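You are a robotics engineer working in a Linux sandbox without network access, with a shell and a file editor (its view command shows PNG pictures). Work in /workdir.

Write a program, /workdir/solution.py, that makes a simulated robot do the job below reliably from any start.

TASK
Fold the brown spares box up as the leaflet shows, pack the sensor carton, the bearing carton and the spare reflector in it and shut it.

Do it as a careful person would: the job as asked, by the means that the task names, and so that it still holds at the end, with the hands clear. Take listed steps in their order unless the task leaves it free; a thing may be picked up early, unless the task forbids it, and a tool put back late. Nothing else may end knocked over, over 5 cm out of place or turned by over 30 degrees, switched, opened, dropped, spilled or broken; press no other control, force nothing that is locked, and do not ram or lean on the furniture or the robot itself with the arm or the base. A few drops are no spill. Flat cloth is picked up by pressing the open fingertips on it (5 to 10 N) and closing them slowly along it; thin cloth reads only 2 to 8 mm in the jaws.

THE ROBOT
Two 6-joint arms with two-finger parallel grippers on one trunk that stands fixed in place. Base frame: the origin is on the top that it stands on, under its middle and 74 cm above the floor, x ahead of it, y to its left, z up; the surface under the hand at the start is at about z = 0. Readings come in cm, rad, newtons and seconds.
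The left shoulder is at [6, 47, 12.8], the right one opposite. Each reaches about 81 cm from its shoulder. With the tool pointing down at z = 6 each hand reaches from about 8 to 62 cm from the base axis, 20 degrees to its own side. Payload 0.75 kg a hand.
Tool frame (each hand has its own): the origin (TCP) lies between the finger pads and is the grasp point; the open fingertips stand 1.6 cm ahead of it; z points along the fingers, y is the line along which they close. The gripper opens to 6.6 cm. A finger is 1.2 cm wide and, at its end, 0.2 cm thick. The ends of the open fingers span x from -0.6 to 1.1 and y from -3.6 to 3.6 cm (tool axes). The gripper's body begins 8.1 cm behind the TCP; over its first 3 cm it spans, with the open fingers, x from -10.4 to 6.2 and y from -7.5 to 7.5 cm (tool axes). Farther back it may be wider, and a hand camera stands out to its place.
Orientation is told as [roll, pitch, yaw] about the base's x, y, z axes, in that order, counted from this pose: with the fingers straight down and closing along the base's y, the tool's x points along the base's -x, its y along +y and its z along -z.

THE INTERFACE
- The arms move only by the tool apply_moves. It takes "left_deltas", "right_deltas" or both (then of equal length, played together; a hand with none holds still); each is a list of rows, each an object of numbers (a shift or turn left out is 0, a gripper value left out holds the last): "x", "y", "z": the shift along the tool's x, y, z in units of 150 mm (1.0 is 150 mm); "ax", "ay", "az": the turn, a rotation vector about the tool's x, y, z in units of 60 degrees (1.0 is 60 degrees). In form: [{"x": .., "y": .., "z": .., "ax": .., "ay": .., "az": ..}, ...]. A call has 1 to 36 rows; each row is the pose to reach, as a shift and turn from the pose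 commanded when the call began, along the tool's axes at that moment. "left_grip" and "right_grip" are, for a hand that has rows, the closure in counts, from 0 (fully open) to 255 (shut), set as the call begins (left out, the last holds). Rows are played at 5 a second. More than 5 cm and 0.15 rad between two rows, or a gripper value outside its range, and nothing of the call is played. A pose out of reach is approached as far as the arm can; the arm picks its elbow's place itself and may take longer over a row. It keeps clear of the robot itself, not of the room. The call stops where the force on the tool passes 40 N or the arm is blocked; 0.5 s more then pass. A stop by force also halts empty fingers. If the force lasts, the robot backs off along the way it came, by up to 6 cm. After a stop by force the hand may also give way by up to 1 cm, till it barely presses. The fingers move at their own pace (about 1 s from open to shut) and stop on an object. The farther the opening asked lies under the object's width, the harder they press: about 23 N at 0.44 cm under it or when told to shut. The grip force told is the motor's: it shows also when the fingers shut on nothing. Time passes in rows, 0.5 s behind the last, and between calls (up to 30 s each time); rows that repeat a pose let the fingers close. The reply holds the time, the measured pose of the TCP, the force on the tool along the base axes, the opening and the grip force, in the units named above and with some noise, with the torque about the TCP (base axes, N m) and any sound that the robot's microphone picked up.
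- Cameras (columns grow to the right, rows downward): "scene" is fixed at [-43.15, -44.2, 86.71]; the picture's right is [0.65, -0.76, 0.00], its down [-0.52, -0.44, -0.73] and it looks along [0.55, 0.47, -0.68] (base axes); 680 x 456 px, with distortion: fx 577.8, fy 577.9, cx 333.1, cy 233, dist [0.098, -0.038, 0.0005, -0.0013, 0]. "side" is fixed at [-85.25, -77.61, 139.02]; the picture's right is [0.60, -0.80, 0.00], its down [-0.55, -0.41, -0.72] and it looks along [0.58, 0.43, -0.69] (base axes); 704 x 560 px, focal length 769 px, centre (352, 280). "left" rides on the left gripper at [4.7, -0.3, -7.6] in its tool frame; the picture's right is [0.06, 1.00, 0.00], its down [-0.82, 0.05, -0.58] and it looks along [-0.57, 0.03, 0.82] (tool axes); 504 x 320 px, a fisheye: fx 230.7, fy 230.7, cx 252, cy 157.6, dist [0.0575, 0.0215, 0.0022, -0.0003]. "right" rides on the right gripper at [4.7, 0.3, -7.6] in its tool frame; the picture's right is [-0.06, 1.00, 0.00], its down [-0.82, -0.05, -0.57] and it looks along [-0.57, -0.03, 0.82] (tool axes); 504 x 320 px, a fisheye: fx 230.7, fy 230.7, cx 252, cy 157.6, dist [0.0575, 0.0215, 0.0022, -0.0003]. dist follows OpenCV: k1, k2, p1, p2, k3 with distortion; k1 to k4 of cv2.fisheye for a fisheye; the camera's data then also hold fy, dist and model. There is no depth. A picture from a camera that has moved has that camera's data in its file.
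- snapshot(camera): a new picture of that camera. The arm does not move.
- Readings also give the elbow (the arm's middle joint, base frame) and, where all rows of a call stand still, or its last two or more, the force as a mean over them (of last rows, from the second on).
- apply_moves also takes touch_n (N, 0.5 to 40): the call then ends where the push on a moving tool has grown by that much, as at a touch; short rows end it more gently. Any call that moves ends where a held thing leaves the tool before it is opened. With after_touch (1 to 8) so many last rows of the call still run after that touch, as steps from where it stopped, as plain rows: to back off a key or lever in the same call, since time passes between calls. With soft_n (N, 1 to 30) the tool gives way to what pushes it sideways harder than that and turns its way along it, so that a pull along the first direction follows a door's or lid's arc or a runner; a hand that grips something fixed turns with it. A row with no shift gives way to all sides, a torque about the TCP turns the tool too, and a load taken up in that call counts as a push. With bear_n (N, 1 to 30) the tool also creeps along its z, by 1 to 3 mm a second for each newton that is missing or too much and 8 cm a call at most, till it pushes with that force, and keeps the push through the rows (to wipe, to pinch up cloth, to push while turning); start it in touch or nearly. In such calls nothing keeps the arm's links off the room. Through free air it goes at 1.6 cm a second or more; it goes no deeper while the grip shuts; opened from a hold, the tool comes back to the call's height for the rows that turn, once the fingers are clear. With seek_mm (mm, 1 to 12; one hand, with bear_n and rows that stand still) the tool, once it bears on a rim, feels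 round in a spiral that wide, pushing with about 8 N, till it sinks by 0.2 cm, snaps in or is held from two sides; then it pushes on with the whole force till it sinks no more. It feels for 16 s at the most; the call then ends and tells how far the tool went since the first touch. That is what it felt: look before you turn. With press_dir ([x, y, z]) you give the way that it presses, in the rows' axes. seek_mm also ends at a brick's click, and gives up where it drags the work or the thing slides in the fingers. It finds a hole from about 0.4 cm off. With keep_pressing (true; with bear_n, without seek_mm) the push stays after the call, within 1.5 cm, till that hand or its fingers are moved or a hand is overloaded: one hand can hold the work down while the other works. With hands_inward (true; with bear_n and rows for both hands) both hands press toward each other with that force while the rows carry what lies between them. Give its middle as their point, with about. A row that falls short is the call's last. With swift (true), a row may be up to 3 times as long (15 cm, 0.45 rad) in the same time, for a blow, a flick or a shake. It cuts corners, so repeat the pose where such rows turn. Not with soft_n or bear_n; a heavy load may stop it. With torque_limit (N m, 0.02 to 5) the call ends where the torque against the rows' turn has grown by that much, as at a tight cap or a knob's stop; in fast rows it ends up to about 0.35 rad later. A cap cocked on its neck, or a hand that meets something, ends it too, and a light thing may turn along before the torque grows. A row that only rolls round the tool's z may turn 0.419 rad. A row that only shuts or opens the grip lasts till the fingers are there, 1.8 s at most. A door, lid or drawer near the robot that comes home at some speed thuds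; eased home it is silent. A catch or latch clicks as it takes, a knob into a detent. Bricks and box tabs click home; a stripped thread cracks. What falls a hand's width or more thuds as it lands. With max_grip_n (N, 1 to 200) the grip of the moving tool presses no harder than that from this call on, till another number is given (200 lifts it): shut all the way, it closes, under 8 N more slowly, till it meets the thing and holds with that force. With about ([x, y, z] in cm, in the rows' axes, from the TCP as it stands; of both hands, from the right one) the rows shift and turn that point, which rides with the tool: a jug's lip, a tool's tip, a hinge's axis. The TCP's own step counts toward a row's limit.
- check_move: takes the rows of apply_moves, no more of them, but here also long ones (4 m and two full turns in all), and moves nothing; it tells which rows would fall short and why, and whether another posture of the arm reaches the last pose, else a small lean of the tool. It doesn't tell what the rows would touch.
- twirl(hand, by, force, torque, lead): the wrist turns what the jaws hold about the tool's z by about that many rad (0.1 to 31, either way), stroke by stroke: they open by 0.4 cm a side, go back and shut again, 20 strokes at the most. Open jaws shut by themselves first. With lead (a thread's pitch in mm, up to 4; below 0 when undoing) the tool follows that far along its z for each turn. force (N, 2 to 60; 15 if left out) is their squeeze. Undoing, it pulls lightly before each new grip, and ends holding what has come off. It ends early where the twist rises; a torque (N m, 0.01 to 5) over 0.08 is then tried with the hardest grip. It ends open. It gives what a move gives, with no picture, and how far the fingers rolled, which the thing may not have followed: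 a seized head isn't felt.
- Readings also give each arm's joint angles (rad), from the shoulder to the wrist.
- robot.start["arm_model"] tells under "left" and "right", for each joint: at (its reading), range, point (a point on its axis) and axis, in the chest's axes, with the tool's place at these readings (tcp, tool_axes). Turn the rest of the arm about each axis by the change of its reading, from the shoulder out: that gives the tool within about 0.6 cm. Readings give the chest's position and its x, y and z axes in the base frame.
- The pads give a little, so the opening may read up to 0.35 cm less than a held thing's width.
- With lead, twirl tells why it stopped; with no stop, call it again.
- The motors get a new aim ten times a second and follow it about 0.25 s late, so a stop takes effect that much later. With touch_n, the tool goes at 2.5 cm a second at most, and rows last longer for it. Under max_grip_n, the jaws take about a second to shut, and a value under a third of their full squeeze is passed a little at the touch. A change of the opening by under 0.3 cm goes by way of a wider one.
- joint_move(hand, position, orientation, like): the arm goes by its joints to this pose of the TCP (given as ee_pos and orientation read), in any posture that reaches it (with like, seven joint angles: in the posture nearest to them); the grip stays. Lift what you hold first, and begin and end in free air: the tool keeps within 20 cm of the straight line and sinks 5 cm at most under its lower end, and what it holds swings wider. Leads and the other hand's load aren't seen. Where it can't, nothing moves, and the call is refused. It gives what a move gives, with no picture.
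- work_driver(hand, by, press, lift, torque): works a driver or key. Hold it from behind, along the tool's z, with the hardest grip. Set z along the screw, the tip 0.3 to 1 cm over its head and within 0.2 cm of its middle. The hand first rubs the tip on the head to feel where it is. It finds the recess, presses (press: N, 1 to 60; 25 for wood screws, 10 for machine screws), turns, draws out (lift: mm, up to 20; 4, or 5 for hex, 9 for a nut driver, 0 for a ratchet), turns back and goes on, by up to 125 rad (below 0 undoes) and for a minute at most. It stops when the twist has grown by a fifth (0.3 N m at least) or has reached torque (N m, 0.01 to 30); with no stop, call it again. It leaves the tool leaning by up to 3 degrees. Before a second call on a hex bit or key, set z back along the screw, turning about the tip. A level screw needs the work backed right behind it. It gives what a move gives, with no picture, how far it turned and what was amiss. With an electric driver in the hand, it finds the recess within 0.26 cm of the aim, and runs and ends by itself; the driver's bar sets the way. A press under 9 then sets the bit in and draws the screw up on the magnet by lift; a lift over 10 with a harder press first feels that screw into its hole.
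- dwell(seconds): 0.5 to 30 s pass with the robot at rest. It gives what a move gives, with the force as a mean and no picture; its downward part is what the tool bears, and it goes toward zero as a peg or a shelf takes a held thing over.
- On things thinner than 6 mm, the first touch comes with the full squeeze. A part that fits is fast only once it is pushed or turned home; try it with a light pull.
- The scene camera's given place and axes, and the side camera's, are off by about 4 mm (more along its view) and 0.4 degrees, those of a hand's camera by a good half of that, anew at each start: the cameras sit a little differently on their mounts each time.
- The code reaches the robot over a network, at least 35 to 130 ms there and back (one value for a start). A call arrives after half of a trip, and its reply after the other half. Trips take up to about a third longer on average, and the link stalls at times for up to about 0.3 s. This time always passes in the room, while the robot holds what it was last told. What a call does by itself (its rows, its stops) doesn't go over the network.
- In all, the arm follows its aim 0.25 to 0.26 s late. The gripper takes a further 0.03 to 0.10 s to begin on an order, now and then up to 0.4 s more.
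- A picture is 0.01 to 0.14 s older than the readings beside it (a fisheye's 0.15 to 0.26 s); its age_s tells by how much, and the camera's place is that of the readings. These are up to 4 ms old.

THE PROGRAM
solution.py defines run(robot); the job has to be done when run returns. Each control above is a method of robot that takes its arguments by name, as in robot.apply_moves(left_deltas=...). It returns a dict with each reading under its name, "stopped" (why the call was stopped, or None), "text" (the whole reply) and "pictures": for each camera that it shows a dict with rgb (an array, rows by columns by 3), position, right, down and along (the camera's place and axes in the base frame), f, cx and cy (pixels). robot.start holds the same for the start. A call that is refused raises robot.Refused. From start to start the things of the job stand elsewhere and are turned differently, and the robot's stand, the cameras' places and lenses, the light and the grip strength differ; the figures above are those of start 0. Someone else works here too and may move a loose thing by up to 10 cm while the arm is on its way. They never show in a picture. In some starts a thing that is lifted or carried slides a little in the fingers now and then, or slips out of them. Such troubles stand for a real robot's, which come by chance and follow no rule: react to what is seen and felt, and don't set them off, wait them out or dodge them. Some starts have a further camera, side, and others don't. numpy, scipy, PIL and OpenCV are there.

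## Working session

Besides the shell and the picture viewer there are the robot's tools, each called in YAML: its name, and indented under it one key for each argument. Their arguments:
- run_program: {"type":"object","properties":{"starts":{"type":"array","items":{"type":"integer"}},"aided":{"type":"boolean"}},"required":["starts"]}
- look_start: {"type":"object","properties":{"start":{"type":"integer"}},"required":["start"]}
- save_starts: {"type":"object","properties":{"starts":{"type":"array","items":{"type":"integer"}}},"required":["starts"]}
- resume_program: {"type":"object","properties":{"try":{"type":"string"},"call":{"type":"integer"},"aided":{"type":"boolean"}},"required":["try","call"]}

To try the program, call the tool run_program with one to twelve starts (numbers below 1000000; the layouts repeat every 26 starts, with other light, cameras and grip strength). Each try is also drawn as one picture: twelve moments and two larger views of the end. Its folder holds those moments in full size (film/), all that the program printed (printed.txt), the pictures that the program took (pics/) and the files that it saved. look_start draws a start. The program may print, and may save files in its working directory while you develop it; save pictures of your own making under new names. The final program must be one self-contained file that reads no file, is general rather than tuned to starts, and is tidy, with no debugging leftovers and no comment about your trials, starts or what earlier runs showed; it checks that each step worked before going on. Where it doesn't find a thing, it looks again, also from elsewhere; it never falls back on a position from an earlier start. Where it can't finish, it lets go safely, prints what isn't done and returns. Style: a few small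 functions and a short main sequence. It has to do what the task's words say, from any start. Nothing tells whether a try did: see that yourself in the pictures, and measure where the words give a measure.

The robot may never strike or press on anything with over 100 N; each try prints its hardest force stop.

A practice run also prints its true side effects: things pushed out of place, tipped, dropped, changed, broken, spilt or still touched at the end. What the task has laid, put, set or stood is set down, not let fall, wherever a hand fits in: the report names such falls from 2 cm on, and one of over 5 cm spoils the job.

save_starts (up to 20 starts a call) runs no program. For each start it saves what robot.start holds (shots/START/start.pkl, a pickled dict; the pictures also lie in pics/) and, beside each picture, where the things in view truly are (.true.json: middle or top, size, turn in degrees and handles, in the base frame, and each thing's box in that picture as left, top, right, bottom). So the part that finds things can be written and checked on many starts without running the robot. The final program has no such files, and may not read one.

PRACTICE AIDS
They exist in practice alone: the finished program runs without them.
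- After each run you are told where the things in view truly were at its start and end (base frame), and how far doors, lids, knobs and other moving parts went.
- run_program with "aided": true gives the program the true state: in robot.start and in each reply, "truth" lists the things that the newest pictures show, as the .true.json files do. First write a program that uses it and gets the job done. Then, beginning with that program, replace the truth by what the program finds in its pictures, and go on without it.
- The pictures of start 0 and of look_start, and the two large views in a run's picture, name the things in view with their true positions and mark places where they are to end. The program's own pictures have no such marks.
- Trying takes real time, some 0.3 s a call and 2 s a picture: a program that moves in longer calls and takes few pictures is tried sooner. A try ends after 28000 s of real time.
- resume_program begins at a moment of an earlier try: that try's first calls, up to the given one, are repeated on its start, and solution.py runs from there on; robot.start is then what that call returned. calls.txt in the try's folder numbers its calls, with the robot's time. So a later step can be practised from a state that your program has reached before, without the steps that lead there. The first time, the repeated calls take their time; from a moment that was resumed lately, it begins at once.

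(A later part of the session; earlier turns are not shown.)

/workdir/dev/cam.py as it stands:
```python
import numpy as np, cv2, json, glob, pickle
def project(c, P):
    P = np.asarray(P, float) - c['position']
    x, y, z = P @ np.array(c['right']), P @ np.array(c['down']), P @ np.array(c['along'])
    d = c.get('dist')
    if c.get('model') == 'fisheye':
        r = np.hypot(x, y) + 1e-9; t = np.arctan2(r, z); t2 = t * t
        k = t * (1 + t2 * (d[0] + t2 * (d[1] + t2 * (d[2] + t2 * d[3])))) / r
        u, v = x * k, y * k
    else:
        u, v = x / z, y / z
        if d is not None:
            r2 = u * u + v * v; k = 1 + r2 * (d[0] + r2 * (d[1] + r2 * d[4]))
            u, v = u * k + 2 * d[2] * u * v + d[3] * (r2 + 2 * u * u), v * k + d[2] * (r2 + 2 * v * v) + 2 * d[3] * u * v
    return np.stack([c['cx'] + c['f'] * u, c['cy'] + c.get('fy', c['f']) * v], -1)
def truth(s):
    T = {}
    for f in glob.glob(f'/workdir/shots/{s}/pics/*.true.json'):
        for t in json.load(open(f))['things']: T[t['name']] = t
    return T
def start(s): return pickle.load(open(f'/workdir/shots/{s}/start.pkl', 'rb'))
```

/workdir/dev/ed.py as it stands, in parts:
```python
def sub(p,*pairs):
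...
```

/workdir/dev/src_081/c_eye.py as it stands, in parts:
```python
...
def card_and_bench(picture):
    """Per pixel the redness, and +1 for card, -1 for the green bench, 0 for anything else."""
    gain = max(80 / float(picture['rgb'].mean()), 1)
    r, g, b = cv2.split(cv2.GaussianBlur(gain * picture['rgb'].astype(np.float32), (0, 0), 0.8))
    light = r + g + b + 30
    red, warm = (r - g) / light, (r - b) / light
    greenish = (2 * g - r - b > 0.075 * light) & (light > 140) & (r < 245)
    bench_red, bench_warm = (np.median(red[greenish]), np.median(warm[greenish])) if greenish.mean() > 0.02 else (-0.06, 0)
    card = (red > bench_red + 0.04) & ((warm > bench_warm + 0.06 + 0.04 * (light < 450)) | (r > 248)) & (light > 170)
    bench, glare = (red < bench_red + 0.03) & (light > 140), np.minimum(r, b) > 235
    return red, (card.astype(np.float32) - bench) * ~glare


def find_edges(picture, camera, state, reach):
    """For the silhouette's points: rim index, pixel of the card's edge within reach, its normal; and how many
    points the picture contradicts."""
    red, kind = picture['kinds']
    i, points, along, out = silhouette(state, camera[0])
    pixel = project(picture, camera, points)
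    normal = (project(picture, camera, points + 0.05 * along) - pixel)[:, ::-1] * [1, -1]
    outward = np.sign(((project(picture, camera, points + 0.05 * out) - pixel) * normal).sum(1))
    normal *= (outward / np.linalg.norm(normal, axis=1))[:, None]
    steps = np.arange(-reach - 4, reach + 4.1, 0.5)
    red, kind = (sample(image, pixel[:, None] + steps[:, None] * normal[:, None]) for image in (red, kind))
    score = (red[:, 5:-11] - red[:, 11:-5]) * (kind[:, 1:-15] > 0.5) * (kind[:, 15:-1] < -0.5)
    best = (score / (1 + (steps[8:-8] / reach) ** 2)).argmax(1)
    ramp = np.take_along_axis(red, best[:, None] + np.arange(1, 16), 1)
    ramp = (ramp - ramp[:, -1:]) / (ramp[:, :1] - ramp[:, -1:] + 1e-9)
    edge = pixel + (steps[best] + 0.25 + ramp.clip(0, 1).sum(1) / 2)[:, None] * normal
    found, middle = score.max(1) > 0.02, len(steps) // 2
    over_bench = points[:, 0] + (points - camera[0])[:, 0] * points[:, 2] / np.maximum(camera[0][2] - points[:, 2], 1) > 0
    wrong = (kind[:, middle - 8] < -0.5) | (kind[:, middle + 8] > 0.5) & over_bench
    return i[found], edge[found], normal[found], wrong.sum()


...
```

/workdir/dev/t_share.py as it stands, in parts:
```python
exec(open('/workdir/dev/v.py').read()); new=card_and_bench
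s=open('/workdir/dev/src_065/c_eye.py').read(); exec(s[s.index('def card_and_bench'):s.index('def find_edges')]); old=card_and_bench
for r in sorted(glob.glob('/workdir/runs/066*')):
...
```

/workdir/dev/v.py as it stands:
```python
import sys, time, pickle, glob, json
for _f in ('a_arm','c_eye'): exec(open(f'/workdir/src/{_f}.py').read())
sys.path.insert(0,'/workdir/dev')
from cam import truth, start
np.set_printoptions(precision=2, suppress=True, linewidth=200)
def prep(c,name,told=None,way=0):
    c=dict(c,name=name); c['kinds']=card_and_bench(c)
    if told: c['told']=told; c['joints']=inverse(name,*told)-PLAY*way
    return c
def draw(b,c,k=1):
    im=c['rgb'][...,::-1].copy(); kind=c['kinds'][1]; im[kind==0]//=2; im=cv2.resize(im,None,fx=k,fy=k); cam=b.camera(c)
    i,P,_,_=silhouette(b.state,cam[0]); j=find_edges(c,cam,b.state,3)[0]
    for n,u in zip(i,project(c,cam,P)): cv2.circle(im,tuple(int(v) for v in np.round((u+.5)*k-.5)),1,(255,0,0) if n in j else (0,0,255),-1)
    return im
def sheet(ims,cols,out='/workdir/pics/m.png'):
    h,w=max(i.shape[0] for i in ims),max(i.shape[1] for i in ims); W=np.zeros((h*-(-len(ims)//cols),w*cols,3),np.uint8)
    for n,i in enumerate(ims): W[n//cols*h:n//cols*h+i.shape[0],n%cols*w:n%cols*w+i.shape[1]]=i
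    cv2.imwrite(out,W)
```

```bash
cd /workdir && cat src/f_pack.py; ./L 081_start32 | head -30; cat SD
```

```text
# ---------------------------------------------------------------------------------------------- packing
# A spare's width and its place in the box; then, of its coloured part, the colour channel, the faintest tint,
# the half sides and the heights as it lies on the tray.

Spare = namedtuple('Spare', 'width slot channel faintest half heights')
SPARES = {'sensor carton': Spare(4.0, (-3.1, -3.0), 2, 0.02, (3.5, 2.0), (0.4, 2.6)),
          'bearing carton': Spare(4.6, (4.1, -0.3), 1, 0.04, (2.3, 2.3), (0.4, 2.4)),
          'spare reflector': Spare(4.0, (-3.1, 2.4), 0, 0.2, (2.8, 1.8), (2.0, 2.2))}
COMPASS = np.stack([cos(np.arange(0, 360, 5)), sin(np.arange(0, 360, 5))])
SURVEY = [pose([x, y, 20], rz(yaw)) for x, y, yaw in ((16, -2, 0), (16, 16, 0), (30, 24, 0), (12, 27, -90), (24, 42, 0))]
GRIP_HEIGHT, CARRY_HEIGHT = 1.1, 7.2


def patches(picture, camera, spare, height):
    """The outlines of all patches of the spare's colour and about its size, as seen at this height."""
    x, y = np.mgrid[-10:55:0.125, -35:55:0.125]
    rgb = sample(cv2.GaussianBlur(picture['rgb'].astype(np.float32), (0, 0), 0.7),
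                 project(picture, camera, np.stack([x, y, height + 0 * x], -1)))
    tint = (3 * rgb[..., spare.channel] - rgb.sum(2)) / 2 / (rgb.sum(2) + 30)
    for level in np.geomspace(spare.faintest, 0.45, 24):
        for outline in cv2.findContours((tint > level).astype(np.uint8), cv2.RETR_LIST, cv2.CHAIN_APPROX_SIMPLE)[0]:
            j, i, across, down = cv2.boundingRect(outline)
            patch = tint[i:i + down, j:j + across]
            if 25 < min(patch.shape) <= max(patch.shape) < 90 and cv2.contourArea(outline, True) < 0 \
                    and (patch > 1.2 * level + 0.02).mean() > 0.08:
                yield outline[:, 0, ::-1] * 0.125 + [x.min(), y.min()]


def spot_spare(job, picture, spare, lifts=(0, 1, 2)):
    """Where a patch has the spare's outline: x, y, its lift above the tray's floor and yaw. Or None."""
    camera, yaws, fits = job.belief.camera(picture), np.arange(0, 180, 2), []
    eye, corners = camera[0], np.array(list(product(*((-half, half) for half in spare.half), spare.heights)))
    corners = np.array([corners @ rz(yaw).T for yaw in yaws])
    height = spare.heights[1] + lifts[0]
    for points, lift in product(patches(picture, camera, spare, height), lifts):
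        depth = height - eye[2]
        middle = eye[:2] + ((points.min(0) + points.max(0)) / 2 - eye[:2]) * (1 + (lift - lifts[0]) / depth)
        rays = corners + np.r_[middle, lift] - eye
        excess = (points @ COMPASS).max(0) - ((eye[:2] + rays[..., :2] * depth / rays[..., 2:]) @ COMPASS).max(1)
        shift = excess @ np.linalg.pinv(COMPASS)
        misfit = np.sqrt(((excess - shift @ COMPASS) ** 2).mean(1)) + 0.05 * (lift - lifts[0])
        fits.append((misfit.min(), *(middle + shift[misfit.argmin()]), lift, yaws[misfit.argmin()]))
    return np.array(min(fits)[1:]) if fits and min(fits)[0] < 0.4 else None


def lean_for_reach(tip):
    """The left hand leans toward its shoulder where that is far, and away from it where it is near."""
    out = (tip - SHOULDER['left']) * [1, 1, 0]
    distance = np.linalg.norm(out)
    return turned(np.radians(np.interp(distance, (14, 20, 48, 54), (-16, 0, 0, 5))) * np.cross(out / distance, Z))


def at_spare(job, spare, place, height, back=0):
    """A pose of the left hand across the spare, with the camera bracket off the pole, shoulder and leaflet."""
    def turned_to(yaw):
        tip = place[:3] + rz(yaw) @ [-back, 0, height]
        return pose(tip, lean_for_reach(tip) @ rz(yaw))

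    def drawbacks(yaw):
        x, y = bracket = place[:2] + 12 * np.array([cos(yaw), sin(yaw)])
        cramped = max(9 - np.hypot(x, y), 15 - np.linalg.norm(bracket - SHOULDER['left'][:2]), min(x - 38, 18 - y), 0)
        return not job.left.reaches(turned_to(yaw), 0.08), cramped, abs(yaw)

    yaws = (place[3] + np.arange(0, 360, 90 if spare.half[0] == spare.half[1] else 180)) % 360 - 180
    return job.left.near(*turned_to(min(yaws, key=drawbacks))[:2])


def find_spare(job, spare):
    """Seeks the spare with the scene camera, then from several poses, and follows it till the hand is close above."""
    for view in None, *SURVEY:
        place, height = spot_spare(job, job.view(job.left, view, 20) if view else job.picture(), spare), 10
        for _ in range(6):
            if place is None:
                break
            before, close = place, height < 10
            picture = job.view(job.left, at_spare(job, spare, place, height, height / 5 - 0.8), 0 if close else 12)
            place = spot_spare(job, picture, spare)
            still = place is not None and np.linalg.norm(place[:2] - before[:2]) < 1.5
            if still and close:
                return place
            place, height = before if close else place, 4 if still else 10
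    raise Failed('a spare was not found')


def draw_clear(job, spare, place):
    """Draws a spare away from what leaves no room for a finger beside it, by the shut fingertips on its top."""
    hand, (x, y, _) = job.left, job.in_box(place[:3])
    along = rz(place[3]) @ X
    way = 3 * along * np.sign(along @ ([22, 16, 0] - place[:3]))
    if max(abs(x), abs(y)) < 13.5:
        way = (job.at([*spare.slot, 0] if max(abs(x), abs(y)) < 8 else [1.2 * x, 1.2 * y, 0])[0] - place[:3]) * [1, 1, 0]
    hand.go(at_spare(job, spare, place, 5))
    hand.grip(0, rows=6)
    hand.go(at_spare(job, spare, place, 3.4))
    hand.feel_down(at_spare(job, spare, place, 1), 0.2)
    tip, R, _ = hand.goal()
    hand.go((tip + way, R, np.r_[way, 0, 0, 0]), step=0.3)
    hand.back_off(5)


def lies_in_box(job, spare, place):
    """Whether the spare lies clear of the walls and of the room that the wings and the flap need."""
    corners = [job.in_box(place[:3] + rz(place[3]) @ [*corner, 0]) for corner in product(*((-half, half) for half in spare.half))]
    return all(abs(x) < 7.8 and -7.8 < y < 6 for x, y, _ in corners)


def watch_box(job):
    job.look(job.right, np.array([0, -25, 23]), rz(90))


def set_down(job, spare):
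    """Lowers the held spare to its place till the floor bears it, allowing for how it sits in the jaws."""
    hand, (x, y) = job.left, spare.slot
    held = spot_spare(job, job.picture(hand), spare, [hand.tip()[2] - GRIP_HEIGHT])
    if held is not None:
        x += (job.in_box(hand.tip()) - job.in_box(held[:3]))[0]
    lean = lean_for_reach(job.at([x, y, 0])[0])
    hand.go(job.at([x, y, CARRY_HEIGHT], lean), job.at([x, y, GRIP_HEIGHT + 0.7], lean), step=1)
    hand.feel_down(job.at([x, y, GRIP_HEIGHT - 0.6], lean), 0.25)


def pack(job, spare):
    """Takes a spare across its width, sets it down in its place in the box and checks how it lies."""
    hand = job.left

    def check_grip():
        if abs(hand.gap - spare.width) > 0.8:
            raise Failed('the spare is not in the jaws')

    watch_box(job)
    place = find_spare(job, spare)
    hand.go(at_spare(job, spare, place, 3.2), gap=min(spare.width + 2, OPEN))
    if not hand.feel_down(at_spare(job, spare, place, GRIP_HEIGHT), 0.4) \
            and hand.tip()[2] > place[2] + spare.heights[1] - 0.6:
        return draw_clear(job, spare, place)
    hand.grip(0, 18, rows=6)
    check_grip()
    above = job.at([*spare.slot, CARRY_HEIGHT])[0]
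    hand.go(at_spare(job, spare, place, CARRY_HEIGHT - place[2]), pose(above, lean_for_reach(above) @ rz(job.place()[2])), step=1.5)
    watch_box(job)
    check_grip()
    set_down(job, spare)
    check_grip()
    hand.grip(spare.width + 0.9)
    hand.back_off(8, step=1.5)
    place = spot_spare(job, job.view(hand, at_spare(job, spare, np.r_[above[:2], 0, job.place()[2]], 10, 1.2)), spare)
    return place is not None and lies_in_box(job, spare, place)


# ---------------------------------------------------------------------------------------------- shutting

HINGE, PUSHER = along_lid(4.8, 90), rx(28) @ rz(90)


def on_lid(job, reach, angle, force):
    """The pose of the right fingertips on the lid, this far from its hinge."""
    tip = HINGE + reach * spoke(90 - angle) + 0.3 * spoke(180 - angle)
    return job.at(tip, PUSHER, push=force * spoke(-min(1.5 * angle, 90)))


def look_at_front(job, unsure=()):
    job.look(job.left, np.array([0, 20, 12]), rx(-20) @ rz(-90), dict.fromkeys(unsure, ANY_ANGLE))


def swing_lid(job):
    """Pushes the lid over till its wings are inside the sides. One that is creased already is pushed low down."""
    def behind(slope, room=0):
        return job.at(along_lid(20.8, slope) - [0, room, 2.5], rx(slope / 3.2) @ rz(90))

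    hand, back, rest = job.right, job.angle('back'), job.angle('lid')
    if rest < 10:
        reach = 7.5
        hand.over(behind(back, 1.5), 22, gap=0)
        hand.go(*map(behind, np.linspace(back, UPRIGHT, 7)), job.at(HINGE + [0, -0.7, reach], PUSHER), step=1)
    else:
        reach = 4
        hand.over(job.at([0, -24, 4], PUSHER), 22, gap=0)
        hand.go(job.at([0, -14, 4], PUSHER), job.at(HINGE - 0.5 * Y, PUSHER), on_lid(job, 0.3, rest, 1.5), step=0.6)
    for angle in 15, 30, 40, 45, 50, 55, 62, 68:
        if angle == 62:
            job.left.go(job.at([0, 11, 8], rx(-30)), step=1)
        if angle > rest:
            hand.go(on_lid(job, reach, angle, 1.5), step=0.4)
        if hand.load > 10:
            raise Failed('a wing has met a side')
    job.expect({'back': 89, 'lid': 67})


def tuck_flap(job):
    """Bends the flap in behind the front wall with the left hand, while the right one presses the lid home."""
    def on_flap(angle, y=6.6, force=1.5):
        return job.at([0, y, HINGE[2] + 15.3 * cos(angle) - 2], rx(-30), push=-force * Y)

    left, right = job.left, job.right
    look_at_front(job)
    reach = (job.in_box(right.tip()) - HINGE) @ spoke(90 - 68)
    left.go(on_flap(68, 16, 0), on_flap(68, 10.5, 0), gap=0)
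    left.go(on_flap(68), step=0.4)
    for angle in 72, 76, 79:
        job.move({left: [on_flap(angle)], right: [on_lid(job, reach, angle, 3)]}, step=0.2)
    left.go(job.at([0, 10, 8], rx(-30)), step=0.4)
    for angle in 84, 87, 90:
        right.go(on_lid(job, reach, angle, 3), step=0.2)
    job.wait(8)
    right.back_off(2, step=0.4)
    right.back_off(10)
    job.expect({'back': 89, 'lid': 92, 'flap': 88})


def shut_lid(job):
    """Shuts the lid and checks that it stays down by itself."""
    hold_down(job, job.left, np.array([0, 7.7, 5.05]), rx(-30), 5)
    job.look(job.right, np.array([0, -10, 22]), rz(90), {'lid' if job.angle('lid') else 'back': ANY_ANGLE})
    try:
        swing_lid(job)
        tuck_flap(job)
        job.wait(20)
        look_at_front(job, ['lid'])
        return job.angle('back') + job.angle('lid') > 174
    finally:
        job.expect({'back': 49, 'lid': 40, 'flap': 80})  # where another attempt would find them


== 081_start32
# 0 0 clear_hands [] 03:40:34
# 1 3 calibrate [{'right': [(array([ 03:40:37
C scene 141 0.97 [-0.47  0.2   0.3 ] [0. 0. 0. 0. 0. 0.] [0. 0. 0. 0. 0. 0.]
C right 78 0.71 [-0.7   0.39  0.21] [ 16.   5.  12. -51.  25. -27.] [ 0.  0.  0. -1.  0. -1.]
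C right 57 0.63 [-0.84  0.36  0.22] [ 13.   6.  13. -48.  28. -31.] [-0.  0.  0. -1.  1.  0.]
C left 103 0.98 [-0.29  0.36 -0.26] [  2.   3.   6.  20.   7. -46.] [ 0.  0.  0.  0.  0. -1.]
C left 47 1.0 [-0.21  0.4  -0.35] [  6.   5.   5.  19.   8. -44.] [ 1.  0. -0.  0. -1. -2.]
C scene 143 0.96 [-0.43  0.28  0.33] [0. 0. 0. 0. 0. 0.] [0. 0. 0. 0. 0. 0.]
C right 78 0.7 [-0.62  0.42  0.25] [ 15.   5.  12. -52.  24. -28.] [ 0.  0.  0. -1.  0. -1.]
C right 59 0.63 [-0.73  0.48  0.25] [ 15.   7.  11. -48.  26. -29.] [-0.  0.  1.  0.  1.  0.]
C left 125 0.97 [-0.41  0.41 -0.08] [ 10.  -1.   9.   7.  10. -38.] [ 0. -0.  0.  0.  0. -1.]
C left 47 0.98 [-0.31  0.44 -0.18] [ 10.   1.   7.  10.  10. -40.] [ 0.  0. -0. -0. -1. -2.]
C scene 142 0.95 [-0.41  0.33  0.37] [0. 0. 0. 0. 0. 0.] [0. 0. 0. 0. 0. 0.]
C right 79 0.71 [-0.53  0.42  0.3 ] [ 15.   6.  10. -49.  25. -28.] [ 0.  0.  0. -1.  0. -1.]
C right 59 0.64 [-0.62  0.44  0.29] [ 15.   8.   9. -47.  29. -28.] [-0.  0.  1. -0.  1.  0.]
C left 128 0.99 [-0.35  0.41 -0.02] [ 10.   1.   7.   7.  10. -39.] [ 0.  0.  0.  0.  0. -1.]
C left 33 1.0 [-0.32  0.42 -0.06] [ 12.   1.   7.   6.   9. -39.] [ 0. -0. -0. -0. -0. -1.]
C scene 142 0.96 [-0.4   0.38  0.38] [0. 0. 0. 0. 0. 0.] [0. 0. 0. 0. 0. 0.]
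C right 79 0.71 [-0.53  0.45  0.31] [ 14.   7.   9. -52.  24. -29.] [ 0.  0.  0. -1.  0. -1.]
C right 57 0.62 [-0.61  0.51  0.31] [ 12.   9.  10. -48.  24. -33.] [-0.  0.  1. -0.  1.  0.]
C left 130 0.98 [-0.31  0.43 -0.03] [  9.  -1.  12.  10.   8. -41.] [ 0. -0.  0.  0.  0. -1.]
C left 32 1.0 [-0.28  0.43 -0.07] [ 10.  -1.  11.  10.   7. -41.] [ 0. -0. -0. -0. -1. -1.]
C scene 144 0.95 [-0.4   0.42  0.39] [0. 0. 0. 0. 0. 0.] [0. 0. 0. 0. 0. 0.]
C right 79 0.73 [-0.47  0.47  0.32] [ 16.   7.  10. -49.  23. -27.] [ 0.  0.  0. -1.  0. -1.]
C right 58 0.63 [-0.54  0.45  0.32] [ 14.   9.   9. -48.  28. -30.] [-0.  0.  1. -1.  1. -0.]
C left 69 0.81 [-0.46  0.47  0.18] [ 15.  13.   8.  -8.   5. -28.] [ 0.  0.  0. -0.  0. -1.]
C left 32 0.97 [-0.4   0.44  0.11] [ 16.  10.  10.  -7.   2. -31.] [ 0. -0. -0. -0. -0. -2.]
## CUT
#!/bin/bash
for s in "${@:2}"; do echo "== $s"; awk '/^# [45] /{p=1} /^# 6 /{p=0} p' runs/$1_start$s/log.txt | grep -E "^V.*S|stroke:(70[49]|69[49])|^!!" | grep -v FAILED| sed -E 's/ r [-0-9.,]+ e[-0-9.,]+//; s/ ok [0-9]+ [0-9.]+//; s/\] \[[^]]*\]/]/; s/ box [-0-9.,]+//; s/stroke:(694|704)/n/; s/stroke:(699|709)/r/; s/^  [0-9]+//; s/F[-0-9]+,[-0-9]+,/F/; s/ S[+-]=/ =/' | cut -c1-45 | tr '\n' ';' | sed 's/;V/\nV/g'; echo; done
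```

```bash
cd /workdir && ls runs/081_start32/pics | head -20; cat dev/k1.py; ./L 077_start32 '^C' | head -8
```

```text
000_left.json
000_left.png
000_right.json
000_right.png
000_scene.json
000_scene.png
000_side.json
000_side.png
005_scene.json
005_scene.png
008_right.json
008_right.png
012_right.json
012_right.png
019_left.json
019_left.png
022_left.json
022_left.png
027_scene.json
027_scene.png
exec(open('/workdir/dev/v.py').read())
ims=[]
for f in sys.argv[1:]:
    rgb=cv2.imread(f)[...,::-1]
    k=card_and_bench({'rgb':rgb})[1]
    im=rgb[...,::-1].copy(); ims.append(cv2.resize(im,(336,213))); im[k==0]//=3; im[k>0]=(0,0,255); im[k<0]=(0,255,0); ims.append(cv2.resize(im,(336,213)))
sheet(ims,4)
== 077_start32
C scene 141 0.89 [-0.47  0.2   0.3 ] [0. 0. 0. 0. 0. 0.] [0. 0. 0. 0. 0. 0.]
C right 78 0.72 [-0.69  0.39  0.21] [ 16.   5.  12. -52.  25. -27.] [ 0.  0.  0. -1.  0. -1.]
C right 60 0.66 [-0.74  0.23  0.2 ] [ 15.   6.   9. -52.  35. -26.] [-1.  0.  0. -1.  1.  1.]
C left 116 0.96 [-0.24  0.32 -0.25] [  1.   6.   2.  21.  10. -48.] [ 0.  0.  0.  0.  0. -1.]
C left 47 1.0 [-0.15  0.36 -0.34] [  5.   6.   0.  22.  11. -45.] [ 1. -0. -0.  1. -0. -1.]
C scene 150 0.92 [-0.48  0.06 -0.05] [0. 0. 0. 0. 0. 0.] [0. 0. 0. 0. 0. 0.]
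C right 80 0.81 [-0.48  0.07 -0.04] [ -9.  26. -15. -40.  57. -54.] [-0. -1. -1. -3. -1. -1.]
```

```bash
cd /workdir && python3 dev/k1.py runs/081_start32/pics/{005_scene,008_right,012_right,019_left}.png; ./L 077_start32 '^[CV]' | awk '{print $1,$2,$3,$4,$5}' | tr '\n' ';'; cat dev/v.py
```

```text
== 077_start32   ;C scene 141 0.89 [-0.47;C right 78 0.72 [-0.69;C right 60 0.66 [-0.74;C left 116 0.96 [-0.24;C left 47 1.0 [-0.15;V 25 ok 207 0.83;V 38 ok 216 0.85;V 42 ok 235 0.88;V 55 ok 229 0.88;V 68 ok 233 0.91;C scene 150 0.92 [-0.48;C right 80 0.81 [-0.48;C right 53 0.91 [-0.57;C right 72 0.97 [-0.55;C right 81 0.85 [-0.53;C left 99 1.0 [-0.45;C left 55 1.0 [-0.47;C left 56 0.85 [-0.44;V 99 ok 230 0.89;V 136 ok 227 0.92;V 152 ok 224 0.88;V 156 ok 225 0.93;V 165 ok 217 0.9;V 187 ok 228 0.94;V 217 ok 220 0.93;V 226 ok 222 0.9;V 242 ok 238 1.0;V 251 ok 234 0.98;V 255 ok 245 0.98;V 270 ok 217 0.96;V 281 ok 235 0.98;V 293 ok 236 0.97;V 310 ok 238 0.99;V 319 LOST 185 0.69;V 323 LOST 183 0.7;V 327 LOST 195 0.72;V 331 LOST 207 0.73;V 343 LOST 181 0.69;V 347 LOST 183 0.7;V 351 LOST 196 0.74;V 355 LOST 210 0.73;V 367 LOST 183 0.69;V 371 LOST 186 0.7;V 375 LOST 199 0.73;V 379 LOST 209 0.73;import sys, time, pickle, glob, json
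for _f in ('a_arm','c_eye'): exec(open(f'/workdir/src/{_f}.py').read())
sys.path.insert(0,'/workdir/dev')
from cam import truth, start
np.set_printoptions(precision=2, suppress=True, linewidth=200)
def prep(c,name,told=None,way=0):
    c=dict(c,name=name); c['kinds']=card_and_bench(c)
    if told: c['told']=told; c['joints']=inverse(name,*told)-PLAY*way
    return c
def draw(b,c,k=1):
    im=c['rgb'][...,::-1].copy(); kind=c['kinds'][1]; im[kind==0]//=2; im=cv2.resize(im,None,fx=k,fy=k); cam=b.camera(c)
    i,P,_,_=silhouette(b.state,cam[0]); j=find_edges(c,cam,b.state,3)[0]
    for n,u in zip(i,project(c,cam,P)): cv2.circle(im,tuple(int(v) for v in np.round((u+.5)*k-.5)),1,(255,0,0) if n in j else (0,0,255),-1)
    return im
def sheet(ims,cols,out='/workdir/pics/m.png'):
    h,w=max(i.shape[0] for i in ims),max(i.shape[1] for i in ims); W=np.zeros((h*-(-len(ims)//cols),w*cols,3),np.uint8)
    for n,i in enumerate(ims): W[n//cols*h:n//cols*h+i.shape[0],n%cols*w:n%cols*w+i.shape[1]]=i
    cv2.imwrite(out,W)
```

View /workdir/pics/m.png

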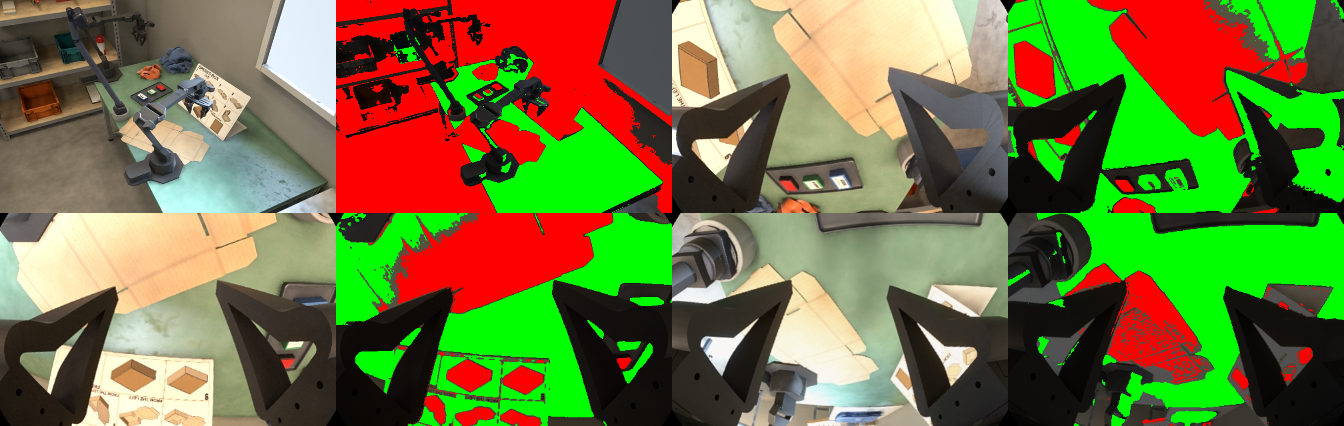

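```bash
cd /workdir && python3 -c "
import cv2,numpy as np
im=cv2.imread('runs/081_start32/pics/012_right.png')[...,::-1]
b=cv2.GaussianBlur(im.astype(np.float32),(0,0),0.8)
for x,y in [(40,70),(60,50),(80,30),(100,60),(130,20),(200,60),(300,60),(10,60),(10,120),(60,150),(250,170),(150,230),(200,215)]: print(x,y,b[y,x].round())
im=cv2.imread('runs/081_start32/pics/019_left.png')[...,::-1]
b=cv2.GaussianBlur(im.astype(np.float32),(0,0),0.8)
for x,y in [(170,110),(230,180),(260,230),(300,230),(280,280),(250,60),(60,160)]: print(x,y,b[y,x].round())
"; cat dev/k5.py dev/k6.py; ls -la /tmp/tracks.pkl
```

```text
40 70 [254. 254. 216.]
60 50 [254. 254. 224.]
80 30 [255. 255. 228.]
100 60 [254. 240. 191.]
130 20 [253. 234. 187.]
200 60 [255. 210. 156.]
300 60 [246. 183. 126.]
10 60 [187. 231. 208.]
10 120 [167. 210. 186.]
60 150 [160. 185. 161.]
250 170 [180. 187. 154.]
150 230 [255. 255. 218.]
200 215 [255. 250. 208.]
170 110 [62. 52. 42.]
230 180 [248. 240. 202.]
260 230 [248. 244. 221.]
300 230 [247. 232. 195.]
280 280 [156. 209. 198.]
250 60 [140. 160. 123.]
60 160 [47. 43. 36.]
"""collect (pictures, posterior state) of all recorded looks"""
exec(open('/workdir/dev/v.py').read())
out=[]
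for d in sorted(glob.glob('/workdir/runs/07[57]_*')):
    f=open(d+'/looks.pkl','rb'); E=[]
    try:
        while True: E.append(pickle.load(f))
    except EOFError: pass
    P={e[1]['call']:e[1] for e in E if e[0]=='pic'}
    for e in E:
        if e[0]=='track': out.append((d.split('/')[-1],[P[c] for c in e[1]],e[2],e[3],e[4]))
pickle.dump(out,open('/tmp/tracks.pkl','wb')); print(len(out))
"""replay recorded looks with other light: k6 FIRST STRIDE STRENGTH"""
exec(open('/workdir/dev/v.py').read())
cv2.setNumThreads(1)
T=pickle.load(open('/tmp/tracks.pkl','rb')); k=float(sys.argv[3]); S=[]
_fit=Belief.fit
def fit(s,*a): s.last=_fit(s,*a); return s.last
Belief.fit=fit
for n in range(int(sys.argv[1]),len(T),int(sys.argv[2])):
    run,pics,unsure,state,spread=T[n]; rng=np.random.default_rng(n); ps=[]; G=[]
    for p in pics:
        p=dict(p); w=rng.normal()*0.06*k; g=np.exp(rng.normal()*0.25*k+np.array([w,rng.normal()*0.015*k,-w])); G.append(g)
        p['rgb']=np.clip(cv2.imdecode(p['rgb'],1)*g,0,255).astype(np.uint8); p['kinds']=card_and_bench(p); ps.append(p)
    b=Belief(); b.state,b.spread=state.copy(),spread.copy(); ok=b.track(ps,unsure,.75); err=b.state[:3]-ps[-1]['true'][0]; S.append(b.last[1])
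    if not ok or b.last[1]<.85 or (np.abs(err)>[.8,.8,1.6]).any(): print(n,run,ps[0]['call'],ok,b.last[0],round(b.last[1],2),err.round(1),*G,flush=True)
print(len(S),np.percentile(S,[0,5,50]))
-rw-r--r-- 1 agent agent 545292722 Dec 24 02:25 /tmp/tracks.pkl
```

```bash
cd /workdir && python3 - <<'E'
import sys; sys.path.insert(0,'/workdir/dev')
from ed import sub
sub('c_eye.py', ("    greenish = (2 * g","def find_edges"), '''    burnt, glare = r > 0.95 * r.max(), np.minimum(r, b) > 235
    greenish = (2 * g - r - b > 0.075 * light) & (light > 140) & ~burnt
    bench_red, bench_warm = (np.median(red[greenish]), np.median(warm[greenish])) if greenish.mean() > 0.02 else (-0.06, 0)
    card = (red > bench_red + 0.04) & ((warm > bench_warm + 0.06 + 0.04 * (light < 450)) | burnt) & (light > 170)
    bench = (red < bench_red + 0.03) & (light > 140) & ~burnt
    return red, (card.astype(np.float32) - bench) * ~glare


''')
E
sed -n '/^def card_and_bench/,/^    red, kind/p' src/c_eye.py; sed -i 's/07\[57\]_\*/0[78][571]_*/' dev/k5.py; ls -d runs/0[78][571]_* | wc -l; ls -d runs/0[78][571]_* | cut -c6-8 | uniq
```

```text
def card_and_bench(picture):
    """Per pixel the redness, and +1 for card, -1 for the green bench, 0 for anything else."""
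    gain = max(80 / float(picture['rgb'].mean()), 1)
    r, g, b = cv2.split(cv2.GaussianBlur(gain * picture['rgb'].astype(np.float32), (0, 0), 0.8))
    light = r + g + b + 30
    red, warm = (r - g) / light, (r - b) / light
    burnt, glare = r > 0.95 * r.max(), np.minimum(r, b) > 235
    greenish = (2 * g - r - b > 0.075 * light) & (light > 140) & ~burnt
    bench_red, bench_warm = (np.median(red[greenish]), np.median(warm[greenish])) if greenish.mean() > 0.02 else (-0.06, 0)
    card = (red > bench_red + 0.04) & ((warm > bench_warm + 0.06 + 0.04 * (light < 450)) | burnt) & (light > 170)
    bench = (red < bench_red + 0.03) & (light > 140) & ~burnt
    return red, (card.astype(np.float32) - bench) * ~glare


def find_edges(picture, camera, state, reach):
    """For the silhouette's points: rim index, pixel of the card's edge within reach, its normal; and how many
    points the picture contradicts."""
    red, kind = picture['kinds']
31
071
075
077
081
```

```bash
cd /workdir && sed -i "s#sorted(glob.glob('/workdir/runs/0\[78\]\[571\]_\*'))#sorted(sum((glob.glob(f'/workdir/runs/{r}_*') for r in sys.argv[1:]),[]))#" dev/k5.py && python3 dev/k5.py 075 077 081 && (timeout 500 python3 dev/k6.py 0 14 0 > /tmp/a.txt & timeout 500 python3 dev/k6.py 7 14 1 > /tmp/b.txt; wait; cut -c1-120 /tmp/a.txt /tmp/b.txt)
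```

```text
1113
938 081_start63 616 False 92 0.38 [-0.2 -2.9 -1.6] [1. 1. 1.] [1. 1. 1.]
80 [0.38 0.95 0.99]
79 [0.86 0.94 1.  ]
```

```bash
cd /workdir && ./C runs/081_start54 65 125 | cut -c1-150
```

```text
awk: fatal: cannot open file `/workdir/runs/runs/081_start54/log.txt' for reading: No such file or directory
```

```bash
cd /workdir && cat C; ./C 081_start54 65 125 | cut -c1-150
```

```text
#!/bin/bash
# C RUNGLOB FROM TO : log lines between two calls
awk -v a=$2 -v b=$3 '/^  /{n=$1} n>=a&&n<=b' /workdir/runs/$1/log.txt | cut -c1-${W:-170} | head -${N:-90}
  66 view:555 r 0.6,-3.1,15.1 e0.6,-0.1,0.1 F-0,-1,-1 w6.59/0
  67 view:556 r 0.6,-3.1,15.1 e0.6,-0.1,0.1 F-1,-2,-1 w6.59/0
V 69 ok 261 0.98 [ 17.2 -17.2  -0.1] [-0.2 -0.2 -0.1] S+=3/0
  70 seat:685 r 10.8,-0.1,1.4 e-0.1,-0.1,0.0 F-0,1,0 w6.59/0
  71 seat:687 r 10.9,-0.3,0.4 e-0.1,-0.3,-0.0 F0,0,7 w6.59/0
  72 seat:690 r 11.0,-0.2,0.2 e0.0,-0.2,-0.0 F3,2,18 w6.55/0
  73 bear:679 r 11.0,-0.2,0.1 e0.0,0.1,0.0 F-1,-0,16 w6.59/0
  74 bear:679 r 11.0,-0.2,0.1 e0.0,0.1,0.0 F-1,-0,16 w6.59/0
  75 stroke:708 r 10.4,-0.6,0.1 e-0.0,-0.4,-0.0 F6,1,11 w5.38/6 box 16.9,-17.2,-1.0
  76 stroke:713 r 9.9,-0.5,0.7 e-0.4,-0.3,-0.0 F1,-1,16 w4.84/0
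  77 stroke:714 r 9.7,-0.5,0.6 e-0.6,-0.3,-0.1 F1,1,16 w4.45/0
  78 leave:731 r 10.0,-0.1,1.4 e-0.3,0.1,0.0 F-1,1,-2 w4.49/0
  79 leave:732 r 9.8,-0.1,7.1 e-0.2,0.1,0.0 F1,0,-2 w6.59/0
  80 view:555 r 9.9,-0.2,15.0 e-0.1,0.1,-0.0 F-0,-0,-2 w6.59/0
  81 view:555 r 0.3,-3.1,15.1 e0.3,-0.1,0.1 F1,2,-0 w6.59/0
  82 view:556 r 0.3,-3.1,15.1 e0.3,-0.1,0.1 F0,1,0 w6.59/0
V 84 ok 247 0.98 [ 16.6 -17.5  -1.1] [-0.2 -0.2 -0.1] S+=1/0
  85 seat:685 r 10.5,0.0,1.4 e-0.5,0.0,-0.0 F-0,0,2 w6.59/0
  86 seat:687 r 10.7,-0.0,0.4 e-0.3,-0.0,-0.0 F-3,-2,12 w6.51/0
  87 seat:690 r 11.0,0.0,0.2 e0.0,0.0,-0.0 F2,2,20 w6.55/0
  88 bear:679 r 11.0,0.1,0.1 e0.0,0.1,-0.0 F-2,-0,18 w6.55/0
  89 bear:679 r 11.0,0.1,0.1 e-0.0,0.1,-0.0 F-2,-2,17 w6.55/0
  90 stroke:708 r 10.5,-0.3,0.1 e0.1,-0.3,-0.0 F5,1,12 w5.54/9 box 16.5,-17.4,-2.0
  91 stroke:713 r 10.0,-0.2,0.7 e-0.5,-0.2,-0.1 F2,0,17 w4.84/0
  92 stroke:714 r 9.7,-0.2,0.6 e-0.7,-0.2,-0.1 F-1,-0,17 w4.41/0
  93 leave:731 r 10.1,0.1,1.4 e-0.3,0.0,-0.0 F-0,1,-1 w4.45/0
  94 leave:732 r 10.0,-0.0,7.0 e0.0,-0.1,-0.1 F0,-1,-2 w6.59/0
  95 view:555 r 10.1,0.2,14.9 e0.1,0.1,-0.1 F1,0,-2 w6.59/0
  96 view:555 r 0.1,-3.1,14.9 e0.1,-0.1,-0.1 F1,2,0 w6.59/0
  97 view:556 r 0.1,-3.1,14.9 e0.1,-0.1,-0.1 F1,2,1 w6.59/0
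V 99 ok 235 0.98 [ 16.2 -17.7  -2.2] [-0.2 -0.2 -0.2] S+=3/0
  100 seat:685 r 10.9,0.1,1.6 e-0.0,0.1,0.2 F-0,1,1 w6.59/0
  101 seat:687 r 10.8,-0.2,0.4 e-0.2,-0.2,-0.0 F-2,-1,14 w6.51/0
  102 seat:690 r 11.0,0.0,0.2 e0.0,0.0,-0.0 F1,2,20 w6.55/0
  103 bear:679 r 11.0,0.0,0.1 e0.0,0.0,-0.0 F-2,-0,17 w6.59/0
  104 bear:679 r 11.0,0.1,0.1 e0.0,0.0,-0.0 F-2,-1,18 w6.59/0
  105 stroke:708 r 10.5,-0.3,0.1 e0.1,-0.4,-0.0 F6,1,13 w5.54/7 box 16.1,-17.7,-3.0
  106 stroke:713 r 9.9,-0.2,0.7 e-0.5,-0.2,-0.1 F7,-0,16 w4.68/0
  107 stroke:714 r 9.8,-0.2,0.6 e-0.7,-0.2,-0.1 F-0,-2,18 w4.37/0
  108 leave:731 r 10.0,0.1,1.2 e-0.4,0.1,-0.3 F-0,0,-2 w4.41/0
  109 leave:732 r 10.0,0.2,7.0 e0.0,0.2,-0.1 F-0,-1,-1 w6.59/0
  110 view:555 r 10.1,0.2,14.8 e0.1,0.1,-0.2 F1,1,-1 w6.59/0
  111 view:555 r 0.1,-3.0,14.9 e0.1,-0.0,-0.1 F1,2,1 w6.59/0
  112 view:556 r 0.1,-3.0,14.9 e0.1,-0.0,-0.1 F2,2,1 w6.59/0
V 114 ok 235 0.98 [ 15.8 -18.   -2.9] [-0.2 -0.2  0.1] S+=1/0
  115 seat:685 r 10.9,0.1,1.5 e-0.1,0.1,0.1 F0,2,1 w6.59/0
  116 seat:687 r 10.8,-0.2,0.4 e-0.2,-0.2,-0.0 F-2,-0,9 w6.55/0
  117 seat:690 r 11.0,-0.0,0.3 e0.0,-0.0,-0.0 F2,-0,24 w6.59/0
  118 bear:679 r 11.1,0.0,0.1 e0.1,0.1,-0.0 F-2,-1,19 w6.55/0
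  119 bear:679 r 11.1,0.0,0.1 e0.1,0.1,-0.0 F-3,-2,18 w6.55/0
  120 stroke:708 r 10.7,-0.4,0.1 e0.3,-0.3,-0.0 F8,2,14 w5.26/9 box 15.7,-17.8,-4.0
  121 stroke:713 r 10.3,-0.3,0.7 e0.0,-0.3,0.0 F5,3,14 w5.19/8 S+=14
  122 stroke:714 r 10.3,-0.3,0.7 e0.0,-0.3,0.0 F5,3,15 w5.19/7
  123 stroke:722 r 10.3,-0.2,0.8 e-0.4,-0.1,0.0 F-3,-2,7 w6.12/1 box 15.3,-17.8,-3.0 S+=0
  124 stroke:722 r 10.6,-0.2,0.9 e-0.4,-0.1,0.0 F-3,-2,8 w6.59/0
  125 stroke:723 r 10.8,-0.2,0.1 e-0.2,-0.1,0.0 F-4,-4,17 w6.55/0
```

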